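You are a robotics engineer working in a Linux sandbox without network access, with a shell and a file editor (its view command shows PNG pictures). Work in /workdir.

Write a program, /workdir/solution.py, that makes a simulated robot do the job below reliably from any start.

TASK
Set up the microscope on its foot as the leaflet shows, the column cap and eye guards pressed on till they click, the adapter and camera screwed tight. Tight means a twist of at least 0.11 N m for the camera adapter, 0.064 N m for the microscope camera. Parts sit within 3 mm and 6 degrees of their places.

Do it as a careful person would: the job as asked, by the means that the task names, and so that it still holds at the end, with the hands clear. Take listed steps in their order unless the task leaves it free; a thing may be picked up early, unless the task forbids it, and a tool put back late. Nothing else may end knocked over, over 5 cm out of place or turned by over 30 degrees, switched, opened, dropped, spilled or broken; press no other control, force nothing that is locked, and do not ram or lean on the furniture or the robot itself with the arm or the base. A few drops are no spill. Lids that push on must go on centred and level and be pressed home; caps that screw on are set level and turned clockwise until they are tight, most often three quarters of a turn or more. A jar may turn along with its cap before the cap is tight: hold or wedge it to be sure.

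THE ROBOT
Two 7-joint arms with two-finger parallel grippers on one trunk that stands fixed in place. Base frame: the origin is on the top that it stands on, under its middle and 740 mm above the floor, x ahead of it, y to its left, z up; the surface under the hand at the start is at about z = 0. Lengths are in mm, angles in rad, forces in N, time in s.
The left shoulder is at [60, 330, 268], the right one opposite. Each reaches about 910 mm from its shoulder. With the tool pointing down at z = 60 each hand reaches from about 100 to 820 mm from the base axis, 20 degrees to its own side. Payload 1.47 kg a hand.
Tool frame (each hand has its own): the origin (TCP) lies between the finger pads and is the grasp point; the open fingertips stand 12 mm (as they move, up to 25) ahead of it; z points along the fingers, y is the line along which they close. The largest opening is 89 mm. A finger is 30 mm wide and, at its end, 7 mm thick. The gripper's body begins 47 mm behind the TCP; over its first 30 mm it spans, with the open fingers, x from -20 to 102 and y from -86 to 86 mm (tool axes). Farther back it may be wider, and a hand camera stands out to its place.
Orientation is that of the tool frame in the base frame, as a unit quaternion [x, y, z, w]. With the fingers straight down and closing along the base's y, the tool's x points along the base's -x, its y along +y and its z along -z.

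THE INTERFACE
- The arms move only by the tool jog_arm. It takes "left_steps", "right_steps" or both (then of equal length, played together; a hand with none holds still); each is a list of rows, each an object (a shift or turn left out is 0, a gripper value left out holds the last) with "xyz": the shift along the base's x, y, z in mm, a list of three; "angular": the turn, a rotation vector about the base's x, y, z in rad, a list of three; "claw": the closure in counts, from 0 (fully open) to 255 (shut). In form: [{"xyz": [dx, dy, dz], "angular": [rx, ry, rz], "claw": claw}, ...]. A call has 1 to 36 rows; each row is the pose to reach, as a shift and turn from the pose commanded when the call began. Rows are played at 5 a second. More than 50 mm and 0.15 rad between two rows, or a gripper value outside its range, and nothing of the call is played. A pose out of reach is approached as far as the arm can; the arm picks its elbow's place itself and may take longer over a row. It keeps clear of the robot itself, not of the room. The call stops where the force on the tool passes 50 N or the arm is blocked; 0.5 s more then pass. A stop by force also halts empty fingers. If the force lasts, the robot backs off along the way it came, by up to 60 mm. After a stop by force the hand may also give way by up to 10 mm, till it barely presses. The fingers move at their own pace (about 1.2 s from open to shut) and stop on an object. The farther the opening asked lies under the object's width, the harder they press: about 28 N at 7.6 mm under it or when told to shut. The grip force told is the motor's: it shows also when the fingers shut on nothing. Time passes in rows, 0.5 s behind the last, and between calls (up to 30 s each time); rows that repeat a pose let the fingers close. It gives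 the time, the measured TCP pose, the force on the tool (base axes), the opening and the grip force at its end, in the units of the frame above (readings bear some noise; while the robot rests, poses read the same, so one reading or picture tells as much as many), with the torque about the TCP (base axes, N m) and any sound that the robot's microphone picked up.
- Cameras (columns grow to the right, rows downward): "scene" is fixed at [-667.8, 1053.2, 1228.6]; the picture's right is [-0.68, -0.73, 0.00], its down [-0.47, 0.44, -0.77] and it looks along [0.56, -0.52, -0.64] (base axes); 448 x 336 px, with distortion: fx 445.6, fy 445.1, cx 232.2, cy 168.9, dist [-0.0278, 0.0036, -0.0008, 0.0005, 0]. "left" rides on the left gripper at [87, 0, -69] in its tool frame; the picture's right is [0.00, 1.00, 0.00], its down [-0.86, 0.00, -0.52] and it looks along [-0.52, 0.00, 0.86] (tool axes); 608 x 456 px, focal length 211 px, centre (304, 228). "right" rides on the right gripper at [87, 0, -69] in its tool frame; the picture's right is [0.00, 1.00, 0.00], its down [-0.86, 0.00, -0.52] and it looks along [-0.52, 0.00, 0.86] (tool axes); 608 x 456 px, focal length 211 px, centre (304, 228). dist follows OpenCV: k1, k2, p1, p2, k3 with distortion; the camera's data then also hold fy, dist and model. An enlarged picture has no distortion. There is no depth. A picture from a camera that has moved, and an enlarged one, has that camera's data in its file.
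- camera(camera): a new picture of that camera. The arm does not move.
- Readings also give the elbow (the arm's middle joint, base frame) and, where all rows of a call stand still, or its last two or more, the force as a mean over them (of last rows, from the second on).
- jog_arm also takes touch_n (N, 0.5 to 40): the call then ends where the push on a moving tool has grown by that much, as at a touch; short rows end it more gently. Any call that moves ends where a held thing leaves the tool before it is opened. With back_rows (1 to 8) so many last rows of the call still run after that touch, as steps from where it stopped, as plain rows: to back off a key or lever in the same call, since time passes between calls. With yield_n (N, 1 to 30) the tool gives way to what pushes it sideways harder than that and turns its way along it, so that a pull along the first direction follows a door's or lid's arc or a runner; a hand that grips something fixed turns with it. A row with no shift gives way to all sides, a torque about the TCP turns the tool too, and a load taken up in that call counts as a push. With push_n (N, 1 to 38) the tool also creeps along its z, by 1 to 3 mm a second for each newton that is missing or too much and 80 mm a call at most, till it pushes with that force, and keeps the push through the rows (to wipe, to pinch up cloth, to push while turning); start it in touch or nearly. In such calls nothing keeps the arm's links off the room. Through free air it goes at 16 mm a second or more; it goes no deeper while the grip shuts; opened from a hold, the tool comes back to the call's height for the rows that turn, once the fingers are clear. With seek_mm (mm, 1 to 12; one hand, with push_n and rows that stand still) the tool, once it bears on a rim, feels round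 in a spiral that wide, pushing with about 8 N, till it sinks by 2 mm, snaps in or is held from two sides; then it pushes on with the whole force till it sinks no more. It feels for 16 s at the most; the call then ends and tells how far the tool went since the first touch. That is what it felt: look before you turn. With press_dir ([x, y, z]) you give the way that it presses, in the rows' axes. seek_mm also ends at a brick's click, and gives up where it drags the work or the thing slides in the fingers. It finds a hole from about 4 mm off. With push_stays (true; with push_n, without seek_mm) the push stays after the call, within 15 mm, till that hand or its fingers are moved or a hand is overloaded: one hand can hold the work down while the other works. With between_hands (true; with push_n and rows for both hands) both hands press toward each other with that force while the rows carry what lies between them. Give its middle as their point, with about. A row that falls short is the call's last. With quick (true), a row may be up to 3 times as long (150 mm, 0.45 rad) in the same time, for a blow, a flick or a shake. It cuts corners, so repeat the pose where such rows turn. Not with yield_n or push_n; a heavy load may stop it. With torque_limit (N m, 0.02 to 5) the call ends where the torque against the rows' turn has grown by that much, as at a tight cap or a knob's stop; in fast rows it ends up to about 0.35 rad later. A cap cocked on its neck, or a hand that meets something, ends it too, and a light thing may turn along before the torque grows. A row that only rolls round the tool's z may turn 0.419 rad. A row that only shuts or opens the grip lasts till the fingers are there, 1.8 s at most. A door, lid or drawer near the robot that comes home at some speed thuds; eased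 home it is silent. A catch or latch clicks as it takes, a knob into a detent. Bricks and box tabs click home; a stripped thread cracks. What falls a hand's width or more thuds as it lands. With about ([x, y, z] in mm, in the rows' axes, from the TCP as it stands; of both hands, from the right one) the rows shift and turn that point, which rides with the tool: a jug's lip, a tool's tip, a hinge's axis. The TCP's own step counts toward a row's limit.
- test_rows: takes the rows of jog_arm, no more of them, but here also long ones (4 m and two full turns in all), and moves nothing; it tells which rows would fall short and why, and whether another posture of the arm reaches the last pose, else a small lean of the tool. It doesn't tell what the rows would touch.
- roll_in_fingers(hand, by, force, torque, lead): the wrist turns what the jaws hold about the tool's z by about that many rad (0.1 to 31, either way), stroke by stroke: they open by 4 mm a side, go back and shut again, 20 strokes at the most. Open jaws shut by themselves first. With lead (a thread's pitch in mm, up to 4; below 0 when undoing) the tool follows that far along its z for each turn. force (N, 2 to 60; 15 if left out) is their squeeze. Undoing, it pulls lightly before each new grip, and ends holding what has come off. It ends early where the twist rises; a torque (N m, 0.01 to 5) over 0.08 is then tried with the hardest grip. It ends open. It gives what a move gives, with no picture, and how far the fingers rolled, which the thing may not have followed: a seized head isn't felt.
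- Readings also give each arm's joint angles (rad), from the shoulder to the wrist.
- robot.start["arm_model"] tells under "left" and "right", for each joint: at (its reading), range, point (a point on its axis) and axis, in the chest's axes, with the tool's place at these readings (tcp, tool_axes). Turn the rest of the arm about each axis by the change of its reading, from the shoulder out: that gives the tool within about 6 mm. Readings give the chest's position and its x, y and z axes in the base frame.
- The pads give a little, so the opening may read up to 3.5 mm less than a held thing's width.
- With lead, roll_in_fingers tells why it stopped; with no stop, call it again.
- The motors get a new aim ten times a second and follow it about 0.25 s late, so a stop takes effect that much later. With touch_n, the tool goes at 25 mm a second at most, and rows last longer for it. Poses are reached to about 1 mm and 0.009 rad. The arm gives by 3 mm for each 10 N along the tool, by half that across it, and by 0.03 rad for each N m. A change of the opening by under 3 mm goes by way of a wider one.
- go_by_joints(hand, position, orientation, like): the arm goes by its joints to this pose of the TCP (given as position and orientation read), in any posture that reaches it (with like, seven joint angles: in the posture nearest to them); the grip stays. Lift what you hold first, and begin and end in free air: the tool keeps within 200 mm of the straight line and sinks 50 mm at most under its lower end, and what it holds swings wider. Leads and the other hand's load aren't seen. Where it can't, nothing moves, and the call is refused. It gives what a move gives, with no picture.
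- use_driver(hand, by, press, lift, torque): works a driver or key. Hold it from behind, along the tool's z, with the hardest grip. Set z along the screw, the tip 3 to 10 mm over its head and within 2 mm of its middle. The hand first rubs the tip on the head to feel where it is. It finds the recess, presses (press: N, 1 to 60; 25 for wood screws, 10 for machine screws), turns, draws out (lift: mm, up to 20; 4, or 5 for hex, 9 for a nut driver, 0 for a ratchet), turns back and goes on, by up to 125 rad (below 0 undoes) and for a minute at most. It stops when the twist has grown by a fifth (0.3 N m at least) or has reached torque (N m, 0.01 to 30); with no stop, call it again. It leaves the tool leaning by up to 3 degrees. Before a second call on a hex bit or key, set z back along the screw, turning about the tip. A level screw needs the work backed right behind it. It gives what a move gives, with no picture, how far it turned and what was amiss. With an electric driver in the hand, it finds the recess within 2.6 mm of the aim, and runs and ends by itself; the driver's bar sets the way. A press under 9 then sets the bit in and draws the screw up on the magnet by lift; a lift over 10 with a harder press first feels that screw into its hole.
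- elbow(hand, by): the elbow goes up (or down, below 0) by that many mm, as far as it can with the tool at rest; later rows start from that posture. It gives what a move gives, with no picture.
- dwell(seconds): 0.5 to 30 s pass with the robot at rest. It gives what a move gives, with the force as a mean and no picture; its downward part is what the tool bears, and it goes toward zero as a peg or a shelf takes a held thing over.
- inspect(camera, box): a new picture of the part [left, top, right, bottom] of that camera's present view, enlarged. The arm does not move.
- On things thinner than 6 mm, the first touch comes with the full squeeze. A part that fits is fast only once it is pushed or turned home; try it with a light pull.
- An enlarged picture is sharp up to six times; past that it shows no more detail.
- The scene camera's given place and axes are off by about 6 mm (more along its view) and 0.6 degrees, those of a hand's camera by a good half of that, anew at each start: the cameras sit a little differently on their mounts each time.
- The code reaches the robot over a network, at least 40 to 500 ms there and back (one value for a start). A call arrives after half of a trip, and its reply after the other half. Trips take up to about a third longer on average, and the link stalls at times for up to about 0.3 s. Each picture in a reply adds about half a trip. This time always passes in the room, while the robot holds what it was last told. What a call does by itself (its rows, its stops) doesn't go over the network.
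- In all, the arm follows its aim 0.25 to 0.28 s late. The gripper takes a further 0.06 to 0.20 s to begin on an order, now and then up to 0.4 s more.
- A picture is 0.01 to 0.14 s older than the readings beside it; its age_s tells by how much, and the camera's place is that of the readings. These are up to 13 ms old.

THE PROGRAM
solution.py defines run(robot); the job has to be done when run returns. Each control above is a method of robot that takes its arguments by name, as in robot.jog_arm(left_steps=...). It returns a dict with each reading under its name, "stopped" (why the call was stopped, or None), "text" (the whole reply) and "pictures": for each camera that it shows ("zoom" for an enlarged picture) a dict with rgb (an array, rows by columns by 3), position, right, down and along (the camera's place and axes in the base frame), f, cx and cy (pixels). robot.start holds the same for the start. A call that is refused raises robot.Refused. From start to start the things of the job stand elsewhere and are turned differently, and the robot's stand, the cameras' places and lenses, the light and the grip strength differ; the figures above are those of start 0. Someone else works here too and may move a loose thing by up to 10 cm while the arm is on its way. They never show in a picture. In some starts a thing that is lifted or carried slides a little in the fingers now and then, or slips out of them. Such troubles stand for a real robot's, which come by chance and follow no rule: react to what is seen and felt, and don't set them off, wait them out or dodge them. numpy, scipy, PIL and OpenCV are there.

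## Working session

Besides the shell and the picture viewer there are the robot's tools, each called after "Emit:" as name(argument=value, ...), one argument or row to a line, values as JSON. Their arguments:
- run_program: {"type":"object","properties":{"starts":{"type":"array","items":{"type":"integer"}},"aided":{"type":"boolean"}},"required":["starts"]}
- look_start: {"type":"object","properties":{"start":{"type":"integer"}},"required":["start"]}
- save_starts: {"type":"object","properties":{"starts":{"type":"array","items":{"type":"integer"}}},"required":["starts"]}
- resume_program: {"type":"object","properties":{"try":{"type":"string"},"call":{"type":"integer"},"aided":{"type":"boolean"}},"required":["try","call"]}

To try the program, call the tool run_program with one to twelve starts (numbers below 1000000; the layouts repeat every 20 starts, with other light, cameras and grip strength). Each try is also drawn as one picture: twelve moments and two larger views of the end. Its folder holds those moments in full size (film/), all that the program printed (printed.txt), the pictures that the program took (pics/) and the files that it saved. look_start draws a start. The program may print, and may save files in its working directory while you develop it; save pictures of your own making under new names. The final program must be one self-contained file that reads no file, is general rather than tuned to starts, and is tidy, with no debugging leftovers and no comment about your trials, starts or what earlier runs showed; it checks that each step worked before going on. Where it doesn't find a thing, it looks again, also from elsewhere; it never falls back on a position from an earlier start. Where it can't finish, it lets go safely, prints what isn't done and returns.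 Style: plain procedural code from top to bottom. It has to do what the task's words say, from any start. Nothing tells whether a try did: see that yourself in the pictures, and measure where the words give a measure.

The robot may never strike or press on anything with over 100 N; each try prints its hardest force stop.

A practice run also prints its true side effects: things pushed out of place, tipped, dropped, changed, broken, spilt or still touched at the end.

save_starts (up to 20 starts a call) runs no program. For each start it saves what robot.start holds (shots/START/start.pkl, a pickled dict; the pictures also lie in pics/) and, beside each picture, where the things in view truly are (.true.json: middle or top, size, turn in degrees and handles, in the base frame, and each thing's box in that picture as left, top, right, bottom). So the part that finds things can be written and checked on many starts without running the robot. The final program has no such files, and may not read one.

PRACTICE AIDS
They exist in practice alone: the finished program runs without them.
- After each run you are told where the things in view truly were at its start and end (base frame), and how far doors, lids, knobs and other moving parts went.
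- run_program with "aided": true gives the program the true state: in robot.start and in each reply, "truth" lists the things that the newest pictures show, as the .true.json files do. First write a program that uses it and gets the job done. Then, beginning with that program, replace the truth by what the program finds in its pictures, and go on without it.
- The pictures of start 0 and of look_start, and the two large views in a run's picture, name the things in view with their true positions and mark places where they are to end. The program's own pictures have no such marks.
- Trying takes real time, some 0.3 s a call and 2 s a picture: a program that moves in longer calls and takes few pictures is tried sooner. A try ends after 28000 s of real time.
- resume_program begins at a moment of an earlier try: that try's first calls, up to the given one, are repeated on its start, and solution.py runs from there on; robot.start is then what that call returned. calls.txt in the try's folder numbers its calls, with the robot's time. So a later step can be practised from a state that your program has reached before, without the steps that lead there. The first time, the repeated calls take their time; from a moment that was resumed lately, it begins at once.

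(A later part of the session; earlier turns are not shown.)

```bash
cd /workdir; python3 -c "
import numpy, scipy, cv2, PIL; print(numpy.__version__, scipy.__version__, cv2.__version__, PIL.__version__)
import pkgutil; print([m.name for m in pkgutil.iter_modules() if 'site-packages' in str(m.module_finder)])
"
python3 - <<'E'
import json,glob,pickle
for s in range(20):
    T={}
    for c in ['scene','left','right']:
        for t in json.load(open(f'shots/{s}/pics/000_{c}.true.json'))['things']:
            T[(t['name'],tuple(t['centre']))]=t
    st=pickle.load(open(f'shots/{s}/start.pkl','rb'))
    print('== start',s,st['left_position'],st['right_position'],st['chest position'],len(T), st['pictures']['scene']['position'])
    for k in sorted(T):
        t=T[k]; print('   ',t['name'],t['centre'],t['size'],t['yaw'],t['tilt'], {a:b for a,b in t.items() if a not in ('name','centre','size','yaw','tilt','box','foot_top_z')})
E
```

```text
2.3.5 1.16.1 4.12.0 12.3.0
['OpenGL', 'PIL', 'absl', 'etils', 'fsspec', 'glfw', 'importlib_resources', 'mujoco', 'numpy', 'scipy', 'typing_extensions', 'zipp']
== start 0 [328.9, 373.9, 355.2] [456.2, 77.3, 276.3] [0.1, -0.0, 267.9] 16 [-667.8 1053.2 1228.6]
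    board clamp [391.0, 311.0, 8.0] [80.0, 54.0, 15.0] -48.0 0 {}
    camera adapter [341.0, -53.0, 18.0] [32.0, 32.0, 35.0] -91.0 0 {}
    column cap [509.0, 363.0, 7.0] [30.0, 30.0, 14.0] -41.0 0 {}
    eye guard [134.0, -257.0, 7.0] [35.0, 35.0, 14.0] -137.0 0 {}
    eye guard [175.0, 74.0, 7.0] [35.0, 35.0, 14.0] 180.0 0 {}
    focus bracket [575.0, 251.0, 32.0] [76.0, 148.0, 64.0] 100.0 0 {}
    microscope column [628.0, 376.0, 97.0] [36.0, 26.0, 194.0] 4.0 0 {}
    microscope eyepiece [225.0, 5.0, 25.0] [30.0, 30.0, 49.0] -176.0 0 {}
    microscope eyepiece [452.0, -213.0, 25.0] [30.0, 30.0, 49.0] 121.0 0 {}
    microscope foot [370.0, 150.0, 39.0] [164.0, 220.0, 78.0] -90.0 0 {}
    practice board [272.0, 405.0, 14.0] [52.0, 30.0, 3.0] -90.0 0 {}
    prism head [443.0, -68.0, 35.0] [100.0, 98.0, 70.0] 63.0 0 {}
    spacer sleeve [379.0, 538.0, 18.0] [47.0, 37.0, 36.0] -127.0 0 {}
    spot lamp [237.0, 310.0, 34.0] [40.0, 32.0, 69.0] 9.0 0 {}
    spot lamp [472.0, 434.0, 34.0] [40.0, 32.0, 69.0] 157.0 0 {}
    zoom body [153.0, 190.0, 48.0] [74.0, 56.0, 96.0] 173.0 0 {}
== start 1 [408.3, 218.2, 253.3] [384.4, -74.9, 301.8] [-0.2, -0.1, 267.9] 16 [ 137.9 -844.6  510.6]
    board clamp [196.0, 210.0, 8.0] [80.0, 54.0, 15.0] 140.0 0 {}
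    camera adapter [260.0, -374.0, 18.0] [32.0, 32.0, 35.0] 116.0 0 {}
    column cap [458.0, 461.0, 7.0] [30.0, 30.0, 14.0] -38.0 0 {}
    eye guard [304.0, -113.0, 7.0] [35.0, 35.0, 14.0] 99.0 0 {}
    eye guard [437.0, -291.0, 7.0] [35.0, 35.0, 14.0] -20.0 0 {}
    focus bracket [374.0, 378.0, 32.0] [76.0, 148.0, 64.0] -175.0 0 {}
    microscope column [477.0, 260.0, 97.0] [36.0, 26.0, 194.0] 168.0 0 {}
    microscope eyepiece [177.0, -97.0, 25.0] [30.0, 30.0, 49.0] 124.0 0 {}
    microscope eyepiece [340.0, -196.0, 25.0] [30.0, 30.0, 49.0] -80.0 0 {}
    microscope foot [367.0, 47.0, 39.0] [164.0, 220.0, 78.0] -97.0 0 {}
    practice board [272.0, 305.0, 14.0] [52.0, 30.0, 3.0] -90.0 0 {}
    prism head [436.0, -167.0, 35.0] [100.0, 98.0, 70.0] -80.0 0 {}
    spacer sleeve [536.0, 148.0, 18.0] [47.0, 37.0, 36.0] 9.0 0 {}
    spot lamp [140.0, 450.0, 34.0] [40.0, 32.0, 69.0] 11.0 0 {}
    spot lamp [564.0, 246.0, 34.0] [40.0, 32.0, 69.0] -134.0 0 {}
    zoom body [369.0, -380.0, 48.0] [74.0, 56.0, 96.0] 74.0 0 {}
== start 2 [462.0, 27.5, 255.8] [439.8, -451.4, 292.5] [-0.0, 0.1, 268.0] 16 [ -241.9 -1235.5   702.7]
    board clamp [334.0, -71.0, 8.0] [80.0, 54.0, 15.0] 80.0 0 {}
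    camera adapter [337.0, -410.0, 18.0] [32.0, 32.0, 35.0] 179.0 0 {}
    column cap [476.0, 48.0, 7.0] [30.0, 30.0, 14.0] 106.0 0 {}
    eye guard [226.0, -306.0, 7.0] [35.0, 35.0, 14.0] -115.0 0 {}
    eye guard [400.0, -597.0, 7.0] [35.0, 35.0, 14.0] 120.0 0 {}
    focus bracket [599.0, -10.0, 32.0] [76.0, 148.0, 64.0] 102.0 0 {}
    microscope camera [381.0, -252.0, 20.0] [46.0, 46.0, 40.0] 34.0 0 {}
    microscope column [286.0, 124.0, 97.0] [36.0, 26.0, 194.0] -2.0 0 {}
    microscope eyepiece [90.0, -444.0, 25.0] [30.0, 30.0, 49.0] -53.0 0 {}
    microscope eyepiece [403.0, -329.0, 25.0] [30.0, 30.0, 49.0] -172.0 0 {}
    microscope foot [177.0, -130.0, 39.0] [164.0, 220.0, 78.0] 15.0 0 {}
    prism head [421.0, -433.0, 35.0] [100.0, 98.0, 70.0] 92.0 0 {}
    spacer sleeve [116.0, 194.0, 18.0] [47.0, 37.0, 36.0] 169.0 0 {}
    spot lamp [393.0, 102.0, 34.0] [40.0, 32.0, 69.0] 20.0 0 {}
    spot lamp [409.0, 228.0, 34.0] [40.0, 32.0, 69.0] 97.0 0 {}
    zoom body [503.0, -140.0, 48.0] [74.0, 56.0, 96.0] 151.0 0 {}
== start 3 [363.8, 458.5, 307.8] [462.7, -5.5, 329.4] [0.1, 0.1, 268.1] 16 [  30.3 -707.1  438.4]
    board clamp [169.0, 370.0, 8.0] [80.0, 54.0, 15.0] -127.0 0 {}
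    camera adapter [170.0, -220.0, 18.0] [32.0, 32.0, 35.0] 9.0 0 {}
    column cap [358.0, 331.0, 7.0] [30.0, 30.0, 14.0] 156.0 0 {}
    eye guard [363.0, -175.0, 7.0] [35.0, 35.0, 14.0] 161.0 0 {}
    eye guard [498.0, 47.0, 7.0] [35.0, 35.0, 14.0] 100.0 0 {}
    focus bracket [515.0, 336.0, 32.0] [76.0, 148.0, 64.0] 75.0 0 {}
    microscope column [498.0, 571.0, 97.0] [36.0, 26.0, 194.0] 165.0 0 {}
    microscope eyepiece [255.0, -239.0, 25.0] [30.0, 30.0, 49.0] -64.0 0 {}
    microscope eyepiece [494.0, -58.0, 25.0] [30.0, 30.0, 49.0] 143.0 0 {}
    microscope foot [297.0, 194.0, 39.0] [164.0, 220.0, 78.0] -88.0 0 {}
    practice board [272.0, 405.0, 14.0] [52.0, 30.0, 3.0] -90.0 0 {}
    prism head [384.0, -28.0, 35.0] [100.0, 98.0, 70.0] -130.0 0 {}
    spacer sleeve [484.0, 175.0, 18.0] [47.0, 37.0, 36.0] -1.0 0 {}
    spot lamp [328.0, 565.0, 34.0] [40.0, 32.0, 69.0] -128.0 0 {}
    spot lamp [431.0, 439.0, 34.0] [40.0, 32.0, 69.0] -159.0 0 {}
    zoom body [178.0, -21.0, 48.0] [74.0, 56.0, 96.0] -159.0 0 {}
== start 4 [384.6, 74.3, 353.9] [401.5, -230.1, 306.5] [-0.1, 0.1, 268.0] 16 [ -125.6 -1017.5   459.2]
    board clamp [355.0, 217.0, 8.0] [80.0, 54.0, 15.0] -86.0 0 {}
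    camera adapter [174.0, -267.0, 18.0] [32.0, 32.0, 35.0] -116.0 0 {}
    column cap [541.0, 266.0, 7.0] [30.0, 30.0, 14.0] 64.0 0 {}
    eye guard [214.0, -361.0, 7.0] [35.0, 35.0, 14.0] 158.0 0 {}
    eye guard [470.0, -280.0, 7.0] [35.0, 35.0, 14.0] -135.0 0 {}
    focus bracket [573.0, -28.0, 32.0] [76.0, 148.0, 64.0] -172.0 0 {}
    microscope column [424.0, 9.0, 97.0] [36.0, 26.0, 194.0] 30.0 0 {}
    microscope eyepiece [142.0, -452.0, 25.0] [30.0, 30.0, 49.0] -25.0 0 {}
    microscope eyepiece [433.0, -492.0, 25.0] [30.0, 30.0, 49.0] -2.0 0 {}
    microscope foot [367.0, -138.0, 39.0] [164.0, 220.0, 78.0] -93.0 0 {}
    practice board [272.0, 105.0, 14.0] [52.0, 30.0, 3.0] -90.0 0 {}
    prism head [370.0, -397.0, 35.0] [100.0, 98.0, 70.0] -109.0 0 {}
    spacer sleeve [589.0, 115.0, 18.0] [47.0, 37.0, 36.0] 0.0 0 {}
    spot lamp [134.0, 187.0, 34.0] [40.0, 32.0, 69.0] 82.0 0 {}
    spot lamp [462.0, 198.0, 34.0] [40.0, 32.0, 69.0] -85.0 0 {}
    zoom body [154.0, -148.0, 48.0] [74.0, 56.0, 96.0] 100.0 0 {}
== start 5 [504.2, -24.1, 295.3] [68.5, -730.5, 350.6] [0.1, 0.0, 268.1] 16 [    7.9 -1556.9   519.3]
    board clamp [214.0, -303.0, 8.0] [80.0, 54.0, 15.0] -125.0 0 {}
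    camera adapter [121.0, -578.0, 18.0] [32.0, 32.0, 35.0] 166.0 0 {}
    column cap [641.0, -276.0, 7.0] [30.0, 30.0, 14.0] -68.0 0 {}
    eye guard [156.0, -416.0, 7.0] [35.0, 35.0, 14.0] -143.0 0 {}
    eye guard [255.0, -571.0, 7.0] [35.0, 35.0, 14.0] 127.0 0 {}
    focus bracket [553.0, -94.0, 32.0] [76.0, 148.0, 64.0] 83.0 0 {}
    microscope column [383.0, -186.0, 97.0] [36.0, 26.0, 194.0] -40.0 0 {}
    microscope eyepiece [220.0, -515.0, 25.0] [30.0, 30.0, 49.0] 4.0 0 {}
    microscope eyepiece [414.0, -740.0, 25.0] [30.0, 30.0, 49.0] -54.0 0 {}
    microscope foot [402.0, -344.0, 39.0] [164.0, 220.0, 78.0] -92.0 0 {}
    practice board [272.0, -95.0, 14.0] [52.0, 30.0, 3.0] -90.0 0 {}
    prism head [421.0, -523.0, 35.0] [100.0, 98.0, 70.0] 172.0 0 {}
    spacer sleeve [166.0, -86.0, 18.0] [47.0, 37.0, 36.0] 153.0 0 {}
    spot lamp [351.0, -47.0, 34.0] [40.0, 32.0, 69.0] 138.0 0 {}
    spot lamp [433.0, 58.0, 34.0] [40.0, 32.0, 69.0] -163.0 0 {}
    zoom body [395.0, -641.0, 48.0] [74.0, 56.0, 96.0] -41.0 0 {}
== start 6 [426.7, 179.0, 250.5] [362.0, -149.1, 330.5] [-0.0, -0.1, 268.1] 16 [ -48.   164.  1105.1]
    board clamp [327.0, 221.0, 8.0] [80.0, 54.0, 15.0] -115.0 0 {}
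    camera adapter [159.0, -92.0, 18.0] [32.0, 32.0, 35.0] 73.0 0 {}
    column cap [117.0, 211.0, 7.0] [30.0, 30.0, 14.0] -68.0 0 {}
    eye guard [127.0, -178.0, 7.0] [35.0, 35.0, 14.0] -164.0 0 {}
    eye guard [234.0, -493.0, 7.0] [35.0, 35.0, 14.0] 169.0 0 {}
    focus bracket [392.0, 47.0, 32.0] [76.0, 148.0, 64.0] -89.0 0 {}
    microscope column [46.0, 217.0, 97.0] [36.0, 26.0, 194.0] 42.0 0 {}
    microscope eyepiece [216.0, -217.0, 25.0] [30.0, 30.0, 49.0] 103.0 0 {}
    microscope eyepiece [226.0, -342.0, 25.0] [30.0, 30.0, 49.0] 2.0 0 {}
    microscope foot [349.0, -97.0, 39.0] [164.0, 220.0, 78.0] -89.0 0 {}
    practice board [222.0, 155.0, 14.0] [52.0, 30.0, 3.0] -90.0 0 {}
    prism head [392.0, -257.0, 35.0] [100.0, 98.0, 70.0] -94.0 0 {}
    spacer sleeve [521.0, 116.0, 18.0] [47.0, 37.0, 36.0] 18.0 0 {}
    spot lamp [386.0, 320.0, 34.0] [40.0, 32.0, 69.0] -134.0 0 {}
    spot lamp [443.0, 164.0, 34.0] [40.0, 32.0, 69.0] -72.0 0 {}
    zoom body [339.0, -398.0, 48.0] [74.0, 56.0, 96.0] 59.0 0 {}
== start 7 [436.5, 153.7, 248.1] [409.9, -215.0, 291.5] [0.1, -0.1, 268.1] 16 [ 156.9 -862.   641.5]
    board clamp [229.0, 111.0, 8.0] [80.0, 54.0, 15.0] 61.0 0 {}
    camera adapter [284.0, -159.0, 18.0] [32.0, 32.0, 35.0] 160.0 0 {}
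    column cap [136.0, 129.0, 7.0] [30.0, 30.0, 14.0] -174.0 0 {}
    eye guard [169.0, -394.0, 7.0] [35.0, 35.0, 14.0] 83.0 0 {}
    eye guard [429.0, -464.0, 7.0] [35.0, 35.0, 14.0] 119.0 0 {}
    focus bracket [635.0, 60.0, 32.0] [76.0, 148.0, 64.0] 26.0 0 {}
    microscope camera [379.0, -392.0, 20.0] [46.0, 46.0, 40.0] -131.0 0 {}
    microscope column [638.0, 250.0, 97.0] [36.0, 26.0, 194.0] -51.0 0 {}
    microscope eyepiece [203.0, -139.0, 25.0] [30.0, 30.0, 49.0] -116.0 0 {}
    microscope foot [373.0, -38.0, 39.0] [164.0, 220.0, 78.0] -90.0 0 {}
    practice board [272.0, 205.0, 14.0] [52.0, 30.0, 3.0] -90.0 0 {}
    prism head [444.0, -216.0, 35.0] [100.0, 98.0, 70.0] -116.0 0 {}
    spacer sleeve [503.0, 120.0, 18.0] [47.0, 37.0, 36.0] -36.0 0 {}
    spot lamp [331.0, 360.0, 34.0] [40.0, 32.0, 69.0] 54.0 0 {}
    spot lamp [575.0, 189.0, 34.0] [40.0, 32.0, 69.0] -172.0 0 {}
    zoom body [177.0, -5.0, 48.0] [74.0, 56.0, 96.0] 77.0 0 {}
== start 8 [388.2, 51.8, 281.0] [408.6, -477.0, 252.4] [-0.1, 0.0, 268.0] 16 [  -39.5 -1088.4   403.2]
    board clamp [122.0, -176.0, 8.0] [80.0, 54.0, 15.0] 30.0 0 {}
    camera adapter [142.0, -263.0, 18.0] [32.0, 32.0, 35.0] -106.0 0 {}
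    column cap [254.0, 142.0, 7.0] [30.0, 30.0, 14.0] -78.0 0 {}
    eye guard [213.0, -256.0, 7.0] [35.0, 35.0, 14.0] 167.0 0 {}
    eye guard [495.0, -616.0, 7.0] [35.0, 35.0, 14.0] 103.0 0 {}
    focus bracket [397.0, -53.0, 32.0] [76.0, 148.0, 64.0] -92.0 0 {}
    microscope column [361.0, 107.0, 97.0] [36.0, 26.0, 194.0] -80.0 0 {}
    microscope eyepiece [183.0, -579.0, 25.0] [30.0, 30.0, 49.0] 104.0 0 {}
    microscope eyepiece [501.0, -552.0, 25.0] [30.0, 30.0, 49.0] 70.0 0 {}
    microscope foot [380.0, -237.0, 39.0] [164.0, 220.0, 78.0] -79.0 0 {}
    practice board [272.0, 55.0, 14.0] [52.0, 30.0, 3.0] -90.0 0 {}
    prism head [429.0, -430.0, 35.0] [100.0, 98.0, 70.0] 71.0 0 {}
    spacer sleeve [633.0, 6.0, 18.0] [47.0, 37.0, 36.0] -27.0 0 {}
    spot lamp [418.0, 60.0, 34.0] [40.0, 32.0, 69.0] -107.0 0 {}
    spot lamp [554.0, -47.0, 34.0] [40.0, 32.0, 69.0] 32.0 0 {}
    zoom body [278.0, -473.0, 48.0] [74.0, 56.0, 96.0] -90.0 0 {}
== start 9 [406.4, 221.6, 308.9] [375.3, -111.3, 320.5] [-0.1, -0.1, 268.0] 16 [ 205.7 -906.1  363.4]
    board clamp [182.0, 330.0, 8.0] [80.0, 54.0, 15.0] 104.0 0 {}
    camera adapter [433.0, -150.0, 18.0] [32.0, 32.0, 35.0] -7.0 0 {}
    column cap [520.0, 359.0, 7.0] [30.0, 30.0, 14.0] -47.0 0 {}
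    eye guard [133.0, -25.0, 7.0] [35.0, 35.0, 14.0] -176.0 0 {}
    eye guard [179.0, -283.0, 7.0] [35.0, 35.0, 14.0] -88.0 0 {}
    focus bracket [403.0, 251.0, 32.0] [76.0, 148.0, 64.0] -91.0 0 {}
    microscope column [569.0, 28.0, 97.0] [36.0, 26.0, 194.0] -166.0 0 {}
    microscope eyepiece [315.0, -342.0, 25.0] [30.0, 30.0, 49.0] 1.0 0 {}
    microscope eyepiece [449.0, -321.0, 25.0] [30.0, 30.0, 49.0] 91.0 0 {}
    microscope foot [392.0, 20.0, 39.0] [164.0, 220.0, 78.0] -89.0 0 {}
    practice board [272.0, 305.0, 14.0] [52.0, 30.0, 3.0] -90.0 0 {}
    prism head [313.0, -168.0, 35.0] [100.0, 98.0, 70.0] 114.0 0 {}
    spacer sleeve [555.0, 205.0, 18.0] [47.0, 37.0, 36.0] 28.0 0 {}
    spot lamp [177.0, 121.0, 34.0] [40.0, 32.0, 69.0] 56.0 0 {}
    spot lamp [415.0, 161.0, 34.0] [40.0, 32.0, 69.0] 102.0 0 {}
    zoom body [168.0, -204.0, 48.0] [74.0, 56.0, 96.0] -12.0 0 {}
== start 10 [398.6, 235.4, 270.3] [456.6, -75.3, 259.9] [-0.1, -0.1, 268.0] 16 [ 10.9 901.8 484.3]
    board clamp [476.0, 388.0, 8.0] [80.0, 54.0, 15.0] 95.0 0 {}
    column cap [335.0, 445.0, 7.0] [30.0, 30.0, 14.0] 66.0 0 {}
    eye guard [385.0, -135.0, 7.0] [35.0, 35.0, 14.0] -89.0 0 {}
    focus bracket [356.0, 210.0, 32.0] [76.0, 148.0, 64.0] -89.0 0 {}
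    leaflet [647.0, -141.0, 133.0] [420.0, 193.0, 265.0] -88.0 0 {}
    microscope camera [349.0, -316.0, 20.0] [46.0, 46.0, 40.0] 142.0 0 {}
    microscope column [530.0, 502.0, 97.0] [36.0, 26.0, 194.0] -62.0 0 {}
    microscope eyepiece [319.0, -139.0, 25.0] [30.0, 30.0, 49.0] 109.0 0 {}
    microscope eyepiece [435.0, -346.0, 25.0] [30.0, 30.0, 49.0] 40.0 0 {}
    microscope foot [293.0, 67.0, 39.0] [164.0, 220.0, 78.0] -88.0 0 {}
    practice board [272.0, 305.0, 14.0] [52.0, 30.0, 3.0] -90.0 0 {}
    prism head [465.0, -249.0, 35.0] [100.0, 98.0, 70.0] 87.0 0 {}
    spacer sleeve [567.0, 174.0, 18.0] [47.0, 37.0, 36.0] -74.0 0 {}
    spot lamp [449.0, 308.0, 34.0] [40.0, 32.0, 69.0] 175.0 0 {}
    spot lamp [545.0, 255.0, 34.0] [40.0, 32.0, 69.0] -32.0 0 {}
    zoom body [231.0, -137.0, 48.0] [74.0, 56.0, 96.0] -177.0 0 {}
== start 11 [389.6, -38.8, 307.5] [373.5, -535.5, 356.3] [0.0, -0.1, 267.9] 16 [  161.7 -1105.    501.5]
    board clamp [138.0, -110.0, 8.0] [80.0, 54.0, 15.0] 12.0 0 {}
    camera adapter [406.0, -595.0, 18.0] [32.0, 32.0, 35.0] 65.0 0 {}
    column cap [356.0, -86.0, 7.0] [30.0, 30.0, 14.0] 79.0 0 {}
    eye guard [383.0, -683.0, 7.0] [35.0, 35.0, 14.0] 93.0 0 {}
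    eye guard [449.0, -522.0, 7.0] [35.0, 35.0, 14.0] 118.0 0 {}
    focus bracket [647.0, -108.0, 32.0] [76.0, 148.0, 64.0] -169.0 0 {}
    microscope column [293.0, 121.0, 97.0] [36.0, 26.0, 194.0] -81.0 0 {}
    microscope eyepiece [223.0, -659.0, 25.0] [30.0, 30.0, 49.0] 115.0 0 {}
    microscope eyepiece [443.0, -682.0, 25.0] [30.0, 30.0, 49.0] 139.0 0 {}
    microscope foot [263.0, -260.0, 39.0] [164.0, 220.0, 78.0] 94.0 0 {}
    practice board [272.0, 5.0, 14.0] [52.0, 30.0, 3.0] -90.0 0 {}
    prism head [364.0, -423.0, 35.0] [100.0, 98.0, 70.0] -178.0 0 {}
    spacer sleeve [479.0, -251.0, 18.0] [47.0, 37.0, 36.0] 0.0 0 {}
    spot lamp [428.0, 111.0, 34.0] [40.0, 32.0, 69.0] -149.0 0 {}
    spot lamp [535.0, 10.0, 34.0] [40.0, 32.0, 69.0] 167.0 0 {}
    zoom body [223.0, -418.0, 48.0] [74.0, 56.0, 96.0] -20.0 0 {}
== start 12 [420.4, 193.7, 257.7] [434.3, -160.1, 265.0] [-0.1, 0.1, 268.0] 16 [ 186.  -952.2  416.7]
    board clamp [162.0, 41.0, 8.0] [80.0, 54.0, 15.0] 53.0 0 {}
    camera adapter [201.0, -397.0, 18.0] [32.0, 32.0, 35.0] -171.0 0 {}
    column cap [200.0, 188.0, 7.0] [30.0, 30.0, 14.0] 65.0 0 {}
    eye guard [247.0, -211.0, 7.0] [35.0, 35.0, 14.0] 86.0 0 {}
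    eye guard [386.0, -368.0, 7.0] [35.0, 35.0, 14.0] 179.0 0 {}
    focus bracket [655.0, 123.0, 32.0] [76.0, 148.0, 64.0] 153.0 0 {}
    microscope column [340.0, 215.0, 97.0] [36.0, 26.0, 194.0] 138.0 0 {}
    microscope eyepiece [285.0, -357.0, 25.0] [30.0, 30.0, 49.0] 24.0 0 {}
    microscope eyepiece [472.0, -320.0, 25.0] [30.0, 30.0, 49.0] 101.0 0 {}
    microscope foot [388.0, -45.0, 39.0] [164.0, 220.0, 78.0] 17.0 0 {}
    practice board [272.0, 205.0, 14.0] [52.0, 30.0, 3.0] -90.0 0 {}
    prism head [370.0, -260.0, 35.0] [100.0, 98.0, 70.0] -176.0 0 {}
    spacer sleeve [348.0, 356.0, 18.0] [47.0, 37.0, 36.0] 173.0 0 {}
    spot lamp [406.0, 133.0, 34.0] [40.0, 32.0, 69.0] 90.0 0 {}
    spot lamp [430.0, 297.0, 34.0] [40.0, 32.0, 69.0] 58.0 0 {}
    zoom body [207.0, -102.0, 48.0] [74.0, 56.0, 96.0] 170.0 0 {}
== start 13 [490.5, 393.1, 255.2] [456.7, -73.8, 274.2] [-0.0, 0.1, 268.2] 16 [-121.4  270.8 1404.8]
    board clamp [304.0, 443.0, 8.0] [80.0, 54.0, 15.0] 100.0 0 {}
    camera adapter [439.0, -251.0, 18.0] [32.0, 32.0, 35.0] -56.0 0 {}
    column cap [565.0, 246.0, 7.0] [30.0, 30.0, 14.0] 154.0 0 {}
    eye guard [82.0, -121.0, 7.0] [35.0, 35.0, 14.0] 100.0 0 {}
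    eye guard [180.0, 85.0, 7.0] [35.0, 35.0, 14.0] 177.0 0 {}
    focus bracket [379.0, 273.0, 32.0] [76.0, 148.0, 64.0] -90.0 0 {}
    lid [621.0, 530.0, 116.0] [95.0, 97.0, 16.0] -94.0 0 {'handles': [[667.0, 527.0, 113.0]]}
    microscope camera [251.0, -60.0, 20.0] [46.0, 46.0, 40.0] 6.0 0 {}
    microscope column [65.0, 211.0, 97.0] [36.0, 26.0, 194.0] 56.0 0 {}
    microscope eyepiece [173.0, -103.0, 25.0] [30.0, 30.0, 49.0] -108.0 0 {}
    microscope eyepiece [264.0, -238.0, 25.0] [30.0, 30.0, 49.0] -65.0 0 {}
    microscope foot [359.0, 103.0, 39.0] [164.0, 220.0, 78.0] -87.0 0 {}
    prism head [362.0, -125.0, 35.0] [100.0, 98.0, 70.0] 150.0 0 {}
    spacer sleeve [113.0, 491.0, 18.0] [47.0, 37.0, 36.0] 172.0 0 {}
    spot lamp [465.0, 458.0, 34.0] [40.0, 32.0, 69.0] -13.0 0 {}
    zoom body [287.0, -326.0, 48.0] [74.0, 56.0, 96.0] -102.0 0 {}
== start 14 [433.0, 163.4, 285.4] [392.7, -245.0, 314.1] [0.0, 0.1, 268.1] 16 [  160.1 -1030.5   489.8]
    board clamp [591.0, 103.0, 8.0] [80.0, 54.0, 15.0] -16.0 0 {}
    camera adapter [197.0, -192.0, 18.0] [32.0, 32.0, 35.0] 131.0 0 {}
    column cap [474.0, 100.0, 7.0] [30.0, 30.0, 14.0] -50.0 0 {}
    eye guard [225.0, -273.0, 7.0] [35.0, 35.0, 14.0] 72.0 0 {}
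    eye guard [459.0, -484.0, 7.0] [35.0, 35.0, 14.0] -9.0 0 {}
    focus bracket [582.0, -46.0, 32.0] [76.0, 148.0, 64.0] -169.0 0 {}
    microscope column [585.0, -179.0, 97.0] [36.0, 26.0, 194.0] 33.0 0 {}
    microscope eyepiece [172.0, -478.0, 25.0] [30.0, 30.0, 49.0] 75.0 0 {}
    microscope eyepiece [367.0, -308.0, 25.0] [30.0, 30.0, 49.0] 143.0 0 {}
    microscope foot [375.0, -137.0, 39.0] [164.0, 220.0, 78.0] -92.0 0 {}
    practice board [272.0, 105.0, 14.0] [52.0, 30.0, 3.0] -90.0 0 {}
    prism head [462.0, -325.0, 35.0] [100.0, 98.0, 70.0] -86.0 0 {}
    spacer sleeve [198.0, 256.0, 18.0] [47.0, 37.0, 36.0] -72.0 0 {}
    spot lamp [347.0, 121.0, 34.0] [40.0, 32.0, 69.0] -114.0 0 {}
    spot lamp [406.0, 193.0, 34.0] [40.0, 32.0, 69.0] 32.0 0 {}
    zoom body [341.0, -431.0, 48.0] [74.0, 56.0, 96.0] 180.0 0 {}
== start 15 [459.1, -58.0, 225.5] [549.7, -330.5, 225.5] [-0.1, 0.1, 268.0] 16 [   27.8 -1055.3   493.4]
    board clamp [313.0, 152.0, 8.0] [80.0, 54.0, 15.0] 53.0 0 {}
    camera adapter [235.0, -505.0, 18.0] [32.0, 32.0, 35.0] -153.0 0 {}
    column cap [415.0, 51.0, 7.0] [30.0, 30.0, 14.0] 94.0 0 {}
    eye guard [120.0, -518.0, 7.0] [35.0, 35.0, 14.0] -144.0 0 {}
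    eye guard [459.0, -623.0, 7.0] [35.0, 35.0, 14.0] -175.0 0 {}
    focus bracket [377.0, -103.0, 32.0] [76.0, 148.0, 64.0] -85.0 0 {}
    microscope column [638.0, 10.0, 97.0] [36.0, 26.0, 194.0] -161.0 0 {}
    microscope eyepiece [229.0, -670.0, 25.0] [30.0, 30.0, 49.0] 63.0 0 {}
    microscope eyepiece [329.0, -616.0, 25.0] [30.0, 30.0, 49.0] 71.0 0 {}
    microscope foot [370.0, -250.0, 39.0] [164.0, 220.0, 78.0] -90.0 0 {}
    practice board [272.0, 5.0, 14.0] [52.0, 30.0, 3.0] -90.0 0 {}
    prism head [368.0, -447.0, 35.0] [100.0, 98.0, 70.0] -123.0 0 {}
    spacer sleeve [464.0, 161.0, 18.0] [47.0, 37.0, 36.0] 139.0 0 {}
    spot lamp [545.0, -173.0, 34.0] [40.0, 32.0, 69.0] -28.0 0 {}
    spot lamp [632.0, -132.0, 34.0] [40.0, 32.0, 69.0] 159.0 0 {}
    zoom body [181.0, -359.0, 48.0] [74.0, 56.0, 96.0] -37.0 0 {}
== start 16 [454.3, -88.9, 247.4] [68.6, -730.3, 356.3] [-0.1, 0.0, 267.9] 16 [   66.4 -1173.1   539.9]
    board clamp [129.0, 97.0, 8.0] [80.0, 54.0, 15.0] -108.0 0 {}
    camera adapter [289.0, -731.0, 18.0] [32.0, 32.0, 35.0] 5.0 0 {}
    column cap [518.0, -136.0, 7.0] [30.0, 30.0, 14.0] -178.0 0 {}
    eye guard [95.0, -462.0, 7.0] [35.0, 35.0, 14.0] 1.0 0 {}
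    eye guard [152.0, -443.0, 7.0] [35.0, 35.0, 14.0] 54.0 0 {}
    focus bracket [317.0, -85.0, 32.0] [76.0, 148.0, 64.0] -134.0 0 {}
    microscope column [446.0, -55.0, 97.0] [36.0, 26.0, 194.0] 52.0 0 {}
    microscope eyepiece [-50.0, -481.0, 25.0] [30.0, 30.0, 49.0] -64.0 0 {}
    microscope eyepiece [364.0, -694.0, 25.0] [30.0, 30.0, 49.0] -156.0 0 {}
    microscope foot [290.0, -292.0, 39.0] [164.0, 220.0, 78.0] 97.0 0 {}
    practice board [172.0, -45.0, 14.0] [52.0, 30.0, 3.0] -90.0 0 {}
    prism head [358.0, -452.0, 35.0] [100.0, 98.0, 70.0] -178.0 0 {}
    spacer sleeve [495.0, -236.0, 18.0] [47.0, 37.0, 36.0] -80.0 0 {}
    spot lamp [282.0, 111.0, 34.0] [40.0, 32.0, 69.0] -51.0 0 {}
    spot lamp [364.0, 73.0, 34.0] [40.0, 32.0, 69.0] 174.0 0 {}
    zoom body [150.0, -553.0, 48.0] [74.0, 56.0, 96.0] 1.0 0 {}
== start 17 [368.1, 280.5, 316.2] [458.5, -63.2, 270.0] [0.0, 0.0, 267.8] 16 [  30.2 -867.3  363.3]
    board clamp [591.0, 63.0, 8.0] [80.0, 54.0, 15.0] 175.0 0 {}
    camera adapter [298.0, -381.0, 18.0] [32.0, 32.0, 35.0] -108.0 0 {}
    eye guard [131.0, -214.0, 7.0] [35.0, 35.0, 14.0] -113.0 0 {}
    eye guard [363.0, -111.0, 7.0] [35.0, 35.0, 14.0] 88.0 0 {}
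    focus bracket [609.0, 234.0, 32.0] [76.0, 148.0, 64.0] 159.0 0 {}
    microscope camera [482.0, -322.0, 20.0] [46.0, 46.0, 40.0] 143.0 0 {}
    microscope column [514.0, 478.0, 97.0] [36.0, 26.0, 194.0] -23.0 0 {}
    microscope eyepiece [170.0, 97.0, 25.0] [30.0, 30.0, 49.0] 68.0 0 {}
    microscope eyepiece [314.0, -229.0, 25.0] [30.0, 30.0, 49.0] 101.0 0 {}
    microscope foot [367.0, 87.0, 39.0] [164.0, 220.0, 78.0] -89.0 0 {}
    practice board [272.0, 305.0, 14.0] [52.0, 30.0, 3.0] -90.0 0 {}
    prism head [466.0, -165.0, 35.0] [100.0, 98.0, 70.0] 85.0 0 {}
    spacer sleeve [371.0, 279.0, 18.0] [47.0, 37.0, 36.0] 7.0 0 {}
    spot lamp [364.0, 364.0, 34.0] [40.0, 32.0, 69.0] 156.0 0 {}
    spot lamp [481.0, 298.0, 34.0] [40.0, 32.0, 69.0] 175.0 0 {}
    zoom body [175.0, -81.0, 48.0] [74.0, 56.0, 96.0] -44.0 0 {}
== start 18 [365.8, 283.8, 323.6] [387.1, -58.1, 307.1] [-0.0, 0.0, 267.9] 16 [ -25.8 -871.7  445.1]
    board clamp [530.0, 146.0, 8.0] [80.0, 54.0, 15.0] 12.0 0 {}
    camera adapter [174.0, -272.0, 18.0] [32.0, 32.0, 35.0] -80.0 0 {}
    column cap [470.0, 330.0, 7.0] [30.0, 30.0, 14.0] -107.0 0 {}
    eye guard [215.0, -479.0, 7.0] [35.0, 35.0, 14.0] -147.0 0 {}
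    eye guard [386.0, -360.0, 7.0] [35.0, 35.0, 14.0] 11.0 0 {}
    focus bracket [593.0, 2.0, 32.0] [76.0, 148.0, 64.0] -18.0 0 {}
    microscope column [371.0, 302.0, 97.0] [36.0, 26.0, 194.0] 176.0 0 {}
    microscope eyepiece [352.0, -277.0, 25.0] [30.0, 30.0, 49.0] 160.0 0 {}
    microscope eyepiece [448.0, -499.0, 25.0] [30.0, 30.0, 49.0] 54.0 0 {}
    microscope foot [375.0, 9.0, 39.0] [164.0, 220.0, 78.0] -91.0 0 {}
    practice board [272.0, 205.0, 14.0] [52.0, 30.0, 3.0] -90.0 0 {}
    prism head [422.0, -163.0, 35.0] [100.0, 98.0, 70.0] -73.0 0 {}
    spacer sleeve [202.0, 288.0, 18.0] [47.0, 37.0, 36.0] -16.0 0 {}
    spot lamp [455.0, 394.0, 34.0] [40.0, 32.0, 69.0] 119.0 0 {}
    spot lamp [463.0, 248.0, 34.0] [40.0, 32.0, 69.0] 32.0 0 {}
    zoom body [155.0, -153.0, 48.0] [74.0, 56.0, 96.0] 162.0 0 {}
== start 19 [407.9, 218.7, 285.3] [382.5, -83.9, 311.0] [0.0, 0.1, 268.0] 16 [ -82.4 1217.1  524.4]
    board clamp [484.0, 363.0, 8.0] [80.0, 54.0, 15.0] -178.0 0 {}
    camera adapter [272.0, -256.0, 18.0] [32.0, 32.0, 35.0] 171.0 0 {}
    column cap [374.0, 360.0, 7.0] [30.0, 30.0, 14.0] 20.0 0 {}
    eye guard [250.0, -53.0, 7.0] [35.0, 35.0, 14.0] -99.0 0 {}
    eye guard [261.0, -193.0, 7.0] [35.0, 35.0, 14.0] -46.0 0 {}
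    focus bracket [208.0, 438.0, 32.0] [76.0, 148.0, 64.0] -93.0 0 {}
    microscope camera [441.0, -365.0, 20.0] [46.0, 46.0, 40.0] -18.0 0 {}
    microscope column [182.0, 197.0, 97.0] [36.0, 26.0, 194.0] 160.0 0 {}
    microscope eyepiece [280.0, 20.0, 25.0] [30.0, 30.0, 49.0] 120.0 0 {}
    microscope eyepiece [357.0, -233.0, 25.0] [30.0, 30.0, 49.0] 88.0 0 {}
    microscope foot [425.0, 6.0, 39.0] [164.0, 220.0, 78.0] -170.0 0 {}
    practice board [272.0, 305.0, 14.0] [52.0, 30.0, 3.0] -90.0 0 {}
    prism head [453.0, -194.0, 35.0] [100.0, 98.0, 70.0] -2.0 0 {}
    spacer sleeve [567.0, 131.0, 18.0] [47.0, 37.0, 36.0] -79.0 0 {}
    spot lamp [364.0, 212.0, 34.0] [40.0, 32.0, 69.0] -157.0 0 {}
    spot lamp [437.0, 255.0, 34.0] [40.0, 32.0, 69.0] -177.0 0 {}
```

```bash
cd /workdir; mkdir -p v; python3 - <<'E'
from PIL import Image
W=Image.new('RGB',(448*4,336*3))
for i in range(12):
    W.paste(Image.open(f'shots/{i}/pics/000_scene.png'),(448*(i%4),336*(i//4)))
W.save('v/scenes.png')
E
```

```text
(no output)
```

View /workdir/v/scenes.png

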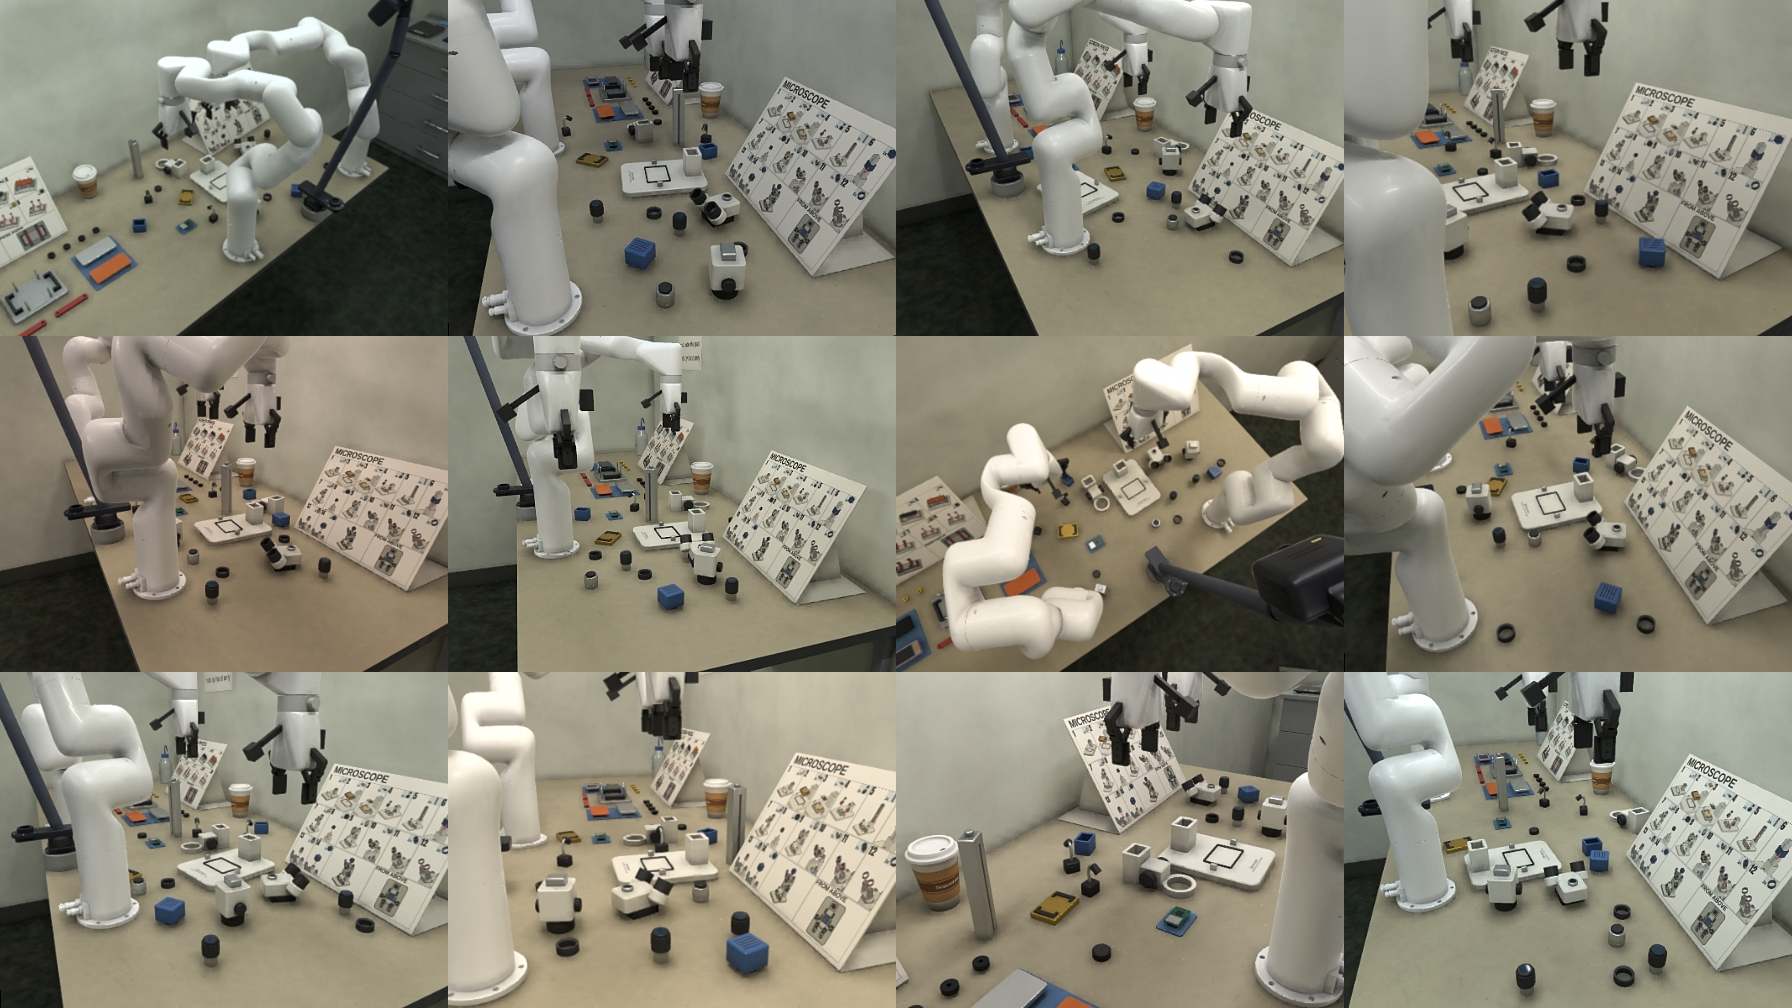

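```bash
cd /workdir; cat > solution.py <<'E'
import numpy as np, json, pickle
from scipy.spatial.transform import Rotation as Rot
from PIL import Image

def pose(r, h):
    return np.array(r[h+'_position'], float), Rot.from_quat(r[h+'_orientation'])

def run(robot):
    st = {'r': robot.start}
    print(robot.start.get('truth'))
    def move(h, p, R):
        p0, R0 = pose(st['r'], h)
        d = np.array(p) - p0
        w = (R * R0.inv()).as_rotvec()
        n = int(max(np.linalg.norm(d)/40, np.linalg.norm(w)/0.13)) + 1
        rows = [dict(xyz=list(d*(i+1)/n), angular=list(w*(i+1)/n)) for i in range(n)]
        st['r'] = robot.jog_arm(**{h+'_steps': rows})
        print(st['r']['text'], list(st['r']['pictures']))
    D = Rot.from_quat([0,1,0,0])
    move('right', [480,-41,330], Rot.from_euler('y',-15,degrees=True)*D)
    r = robot.camera(camera='right')
    print(r['text'])
    for k,(x,y) in enumerate([(a,b) for b in (60,130,200) for a in (130,220,310,400)]):
        r = robot.inspect(camera='right', box=[x,y,x+110,y+90])
        print(r['text'], r['pictures']['zoom']['rgb'].shape)
    print(r.keys())
    print({k:v for k,v in r['pictures']['zoom'].items() if k!='rgb'})
E
```

```text
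(no output)
```

Emit:
run_program(
  starts=[0],
  aided=true,
)

```text
start 0: the program ran to its end; ended at 4 s after 14 calls; force stops 0; side effects: none; picture: runs/002_start0/film.png
truly, at the start (base frame, mm): microscope foot middle [370.0, 150.0, 39.0], turned -90.0 degrees; board clamp middle [391.0, 311.0, 8.0], turned -48.0 degrees; practice board middle [272.0, 405.0, 14.0], turned -90.0 degrees; spot lamp middle [237.0, 310.0, 34.0], turned 9.0 degrees; spot lamp middle [472.0, 434.0, 34.0], turned 157.0 degrees; microscope column middle [628.0, 376.0, 97.0], turned 4.0 degrees; spacer sleeve middle [379.0, 538.0, 18.0], turned -127.0 degrees; focus bracket middle [575.0, 251.0, 32.0], turned 100.0 degrees; zoom body middle [153.0, 190.0, 48.0], turned 173.0 degrees; prism head middle [443.0, -68.0, 35.0], turned 63.0 degrees; microscope eyepiece middle [225.0, 5.0, 25.0], turned -176.0 degrees; microscope eyepiece middle [452.0, -213.0, 25.0], turned 121.0 degrees; column cap middle [509.0, 363.0, 7.0], turned -41.0 degrees; eye guard middle [175.0, 74.0, 7.0], turned 180.0 degrees; eye guard middle [134.0, -257.0, 7.0], turned -137.0 degrees; camera adapter middle [341.0, -53.0, 18.0], turned -91.0 degrees
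truly, at the end (base frame, mm): microscope foot middle [370.0, 150.0, 39.0], turned -90.0 degrees; board clamp middle [391.0, 311.0, 8.0], turned -48.0 degrees; practice board middle [272.0, 405.0, 14.0], turned -90.0 degrees; spot lamp middle [237.0, 310.0, 34.0], turned 9.0 degrees; spot lamp middle [472.0, 434.0, 34.0], turned 157.0 degrees; microscope column middle [628.0, 376.0, 97.0], turned 4.0 degrees; spacer sleeve middle [379.0, 538.0, 18.0], turned -127.0 degrees; focus bracket middle [575.0, 251.0, 32.0], turned 100.0 degrees; zoom body middle [153.0, 190.0, 48.0], turned 173.0 degrees; prism head middle [443.0, -68.0, 35.0], turned 63.0 degrees; microscope eyepiece middle [225.0, 5.0, 25.0], turned -176.0 degrees; microscope eyepiece middle [452.0, -213.0, 25.0], turned 121.0 degrees; column cap middle [509.0, 363.0, 7.0], turned -41.0 degrees; eye guard middle [175.0, 74.0, 7.0], turned 180.0 degrees; eye guard middle [134.0, -257.0, 7.0], turned -137.0 degrees; camera adapter middle [341.0, -53.0, 18.0], turned -91.0 degrees
re': [452.0, -213.0, 25.0], 'size': [30.0, 30.0, 49.0], 'yaw': 121.0, 'tilt': 0, 'foot_top_z': [0.0, 49.0]}, {'name': 'column cap', 'centre': [509.0, 363.0, 7.0], 'size': [30.0, 30.0, 14.0], 'yaw': -41.0, 'tilt': 0, 'foot_top_z': [0.0, 14.0]}, {'name': 'eye guard', 'centre': [175.0, 74.0, 7.0], 'size': [35.0, 35.0, 14.0], 'yaw': 180.0, 'tilt': 0, 'foot_top_z': [0.0, 14.0]}, {'name': 'eye guard', 'centre': [134.0, -257.0, 7.0], 'size': [35.0, 35.0, 14.0], 'yaw': -137.0, 'tilt': 0, 'foot_top_z': [0.0, 14.0]}, {'name': 'camera adapter', 'centre': [341.0, -53.0, 18.0], 'size': [32.0, 32.0, 35.0], 'yaw': -91.0, 'tilt': 0, 'foot_top_z': [0.0, 35.0]}]
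time: 1.6
left_position: [328.9, 373.8, 355.1]
left_orientation: [0.0, 1.0, 0.0, 0.0]
left_ft_force: [1.4, 0.2, 0.5]
left_wrist_torque: [0.02, -0.04, -0.03]
left_finger_gap: 88.8
left_grasp_force: 0.0
left_joint angles: [-0.887, -0.805, 0.438, 2.255, 0.311, 1.637, 2.59]
left_elbow: [-36.5, 174.6, 507.3]
right_position: [479.7, -40.5, 329.5]
right_orientation: [0.0, 0.991, -0.001, 0.131]
right_ft_force: [0.8, 0.2, -0.1]
right_wrist_torque: [0.0, 0.0, 0.0]
right_finger_gap: 88.7
right_grasp_force: 0.1
right_joint angles: [0.644, -0.065, 0.026, 1.888, -0.182, 1.117, -2.409]
right_elbow: [85.6, -308.5, 566.2]
right joints allow a turn about the tool's z of: [5.411, -0.524]
chest position: [0.1, -0.0, 267.9]
chest axes: [[1.0, -0.0001, 0.0], [0.0001, 1.0, 0.0], [0.0, 0.0, 1.0]] []
taken
5.07 times; it has an f, cx and cy of its own (456, 608, 3)
5.07 times; it has an f, cx and cy of its own (456, 608, 3)
5.07 times; it has an f, cx and cy of its own (456, 608, 3)
5.07 times; it has an f, cx and cy of its own (456, 608, 3)
5.07 times; it has an f, cx and cy of its own (456, 608, 3)
5.07 times; it has an f, cx and cy of its own (456, 608, 3)
5.07 times; it has an f, cx and cy of its own (456, 608, 3)
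5.07 times; it has an f, cx and cy of its own (456, 608, 3)
5.07 times; it has an f, cx and cy of its own (456, 608, 3)
5.07 times; it has an f, cx and cy of its own (456, 608, 3)
5.07 times; it has an f, cx and cy of its own (456, 608, 3)
5.07 times; it has an f, cx and cy of its own (456, 608, 3)
dict_keys(['stopped', 'text', '5.07 times; it has an f, cx and cy of its own', 'truth', 'pictures'])
{'position': array([378.3, -39.2, 372.8]), 'right': array([-2.0e-04,  1.0e+00, -2.7e-03]), 'down': array([0.692 , 0.0021, 0.7219]), 'along': array([ 0.7219, -0.0018, -0.692 ]), 'f': 1071.3, 'cx': -461.1, 'cy': 141.9, 'age_s': 0.122}
```

```bash
cd /workdir; ls runs/002_start0 runs/002_start0/*/; cat runs/002_start0/calls.txt
```

```text
runs/002_start0:
calls.txt
film
film.png
pics
printed.txt
solution.py

runs/002_start0/film/:
00_0s.png
01_0s.png
02_0s.png
03_0s.png
04_0s.png
05_0s.png
06_4s.png
07_4s.png
08_4s.png
09_4s.png
10_4s.png
11_4s.png

runs/002_start0/pics/:
000_left.json
000_left.png
000_right.json
000_right.png
000_scene.json
000_scene.png
002_right.json
002_right.png
003_zoom.json
003_zoom.png
004_zoom.json
004_zoom.png
005_zoom.json
005_zoom.png
006_zoom.json
006_zoom.png
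007_zoom.json
007_zoom.png
008_zoom.json
008_zoom.png
009_zoom.json
009_zoom.png
010_zoom.json
010_zoom.png
011_zoom.json
011_zoom.png
012_zoom.json
012_zoom.png
013_zoom.json
013_zoom.png
014_zoom.json
014_zoom.png
1 1.6 s jog_arm
2 1.7 s camera
3 1.9 s inspect
4 2.0 s inspect
5 2.2 s inspect
6 2.3 s inspect
7 2.5 s inspect
8 2.7 s inspect
9 2.9 s inspect
10 3.0 s inspect
11 3.2 s inspect
12 3.4 s inspect
13 3.5 s inspect
14 3.7 s inspect
```

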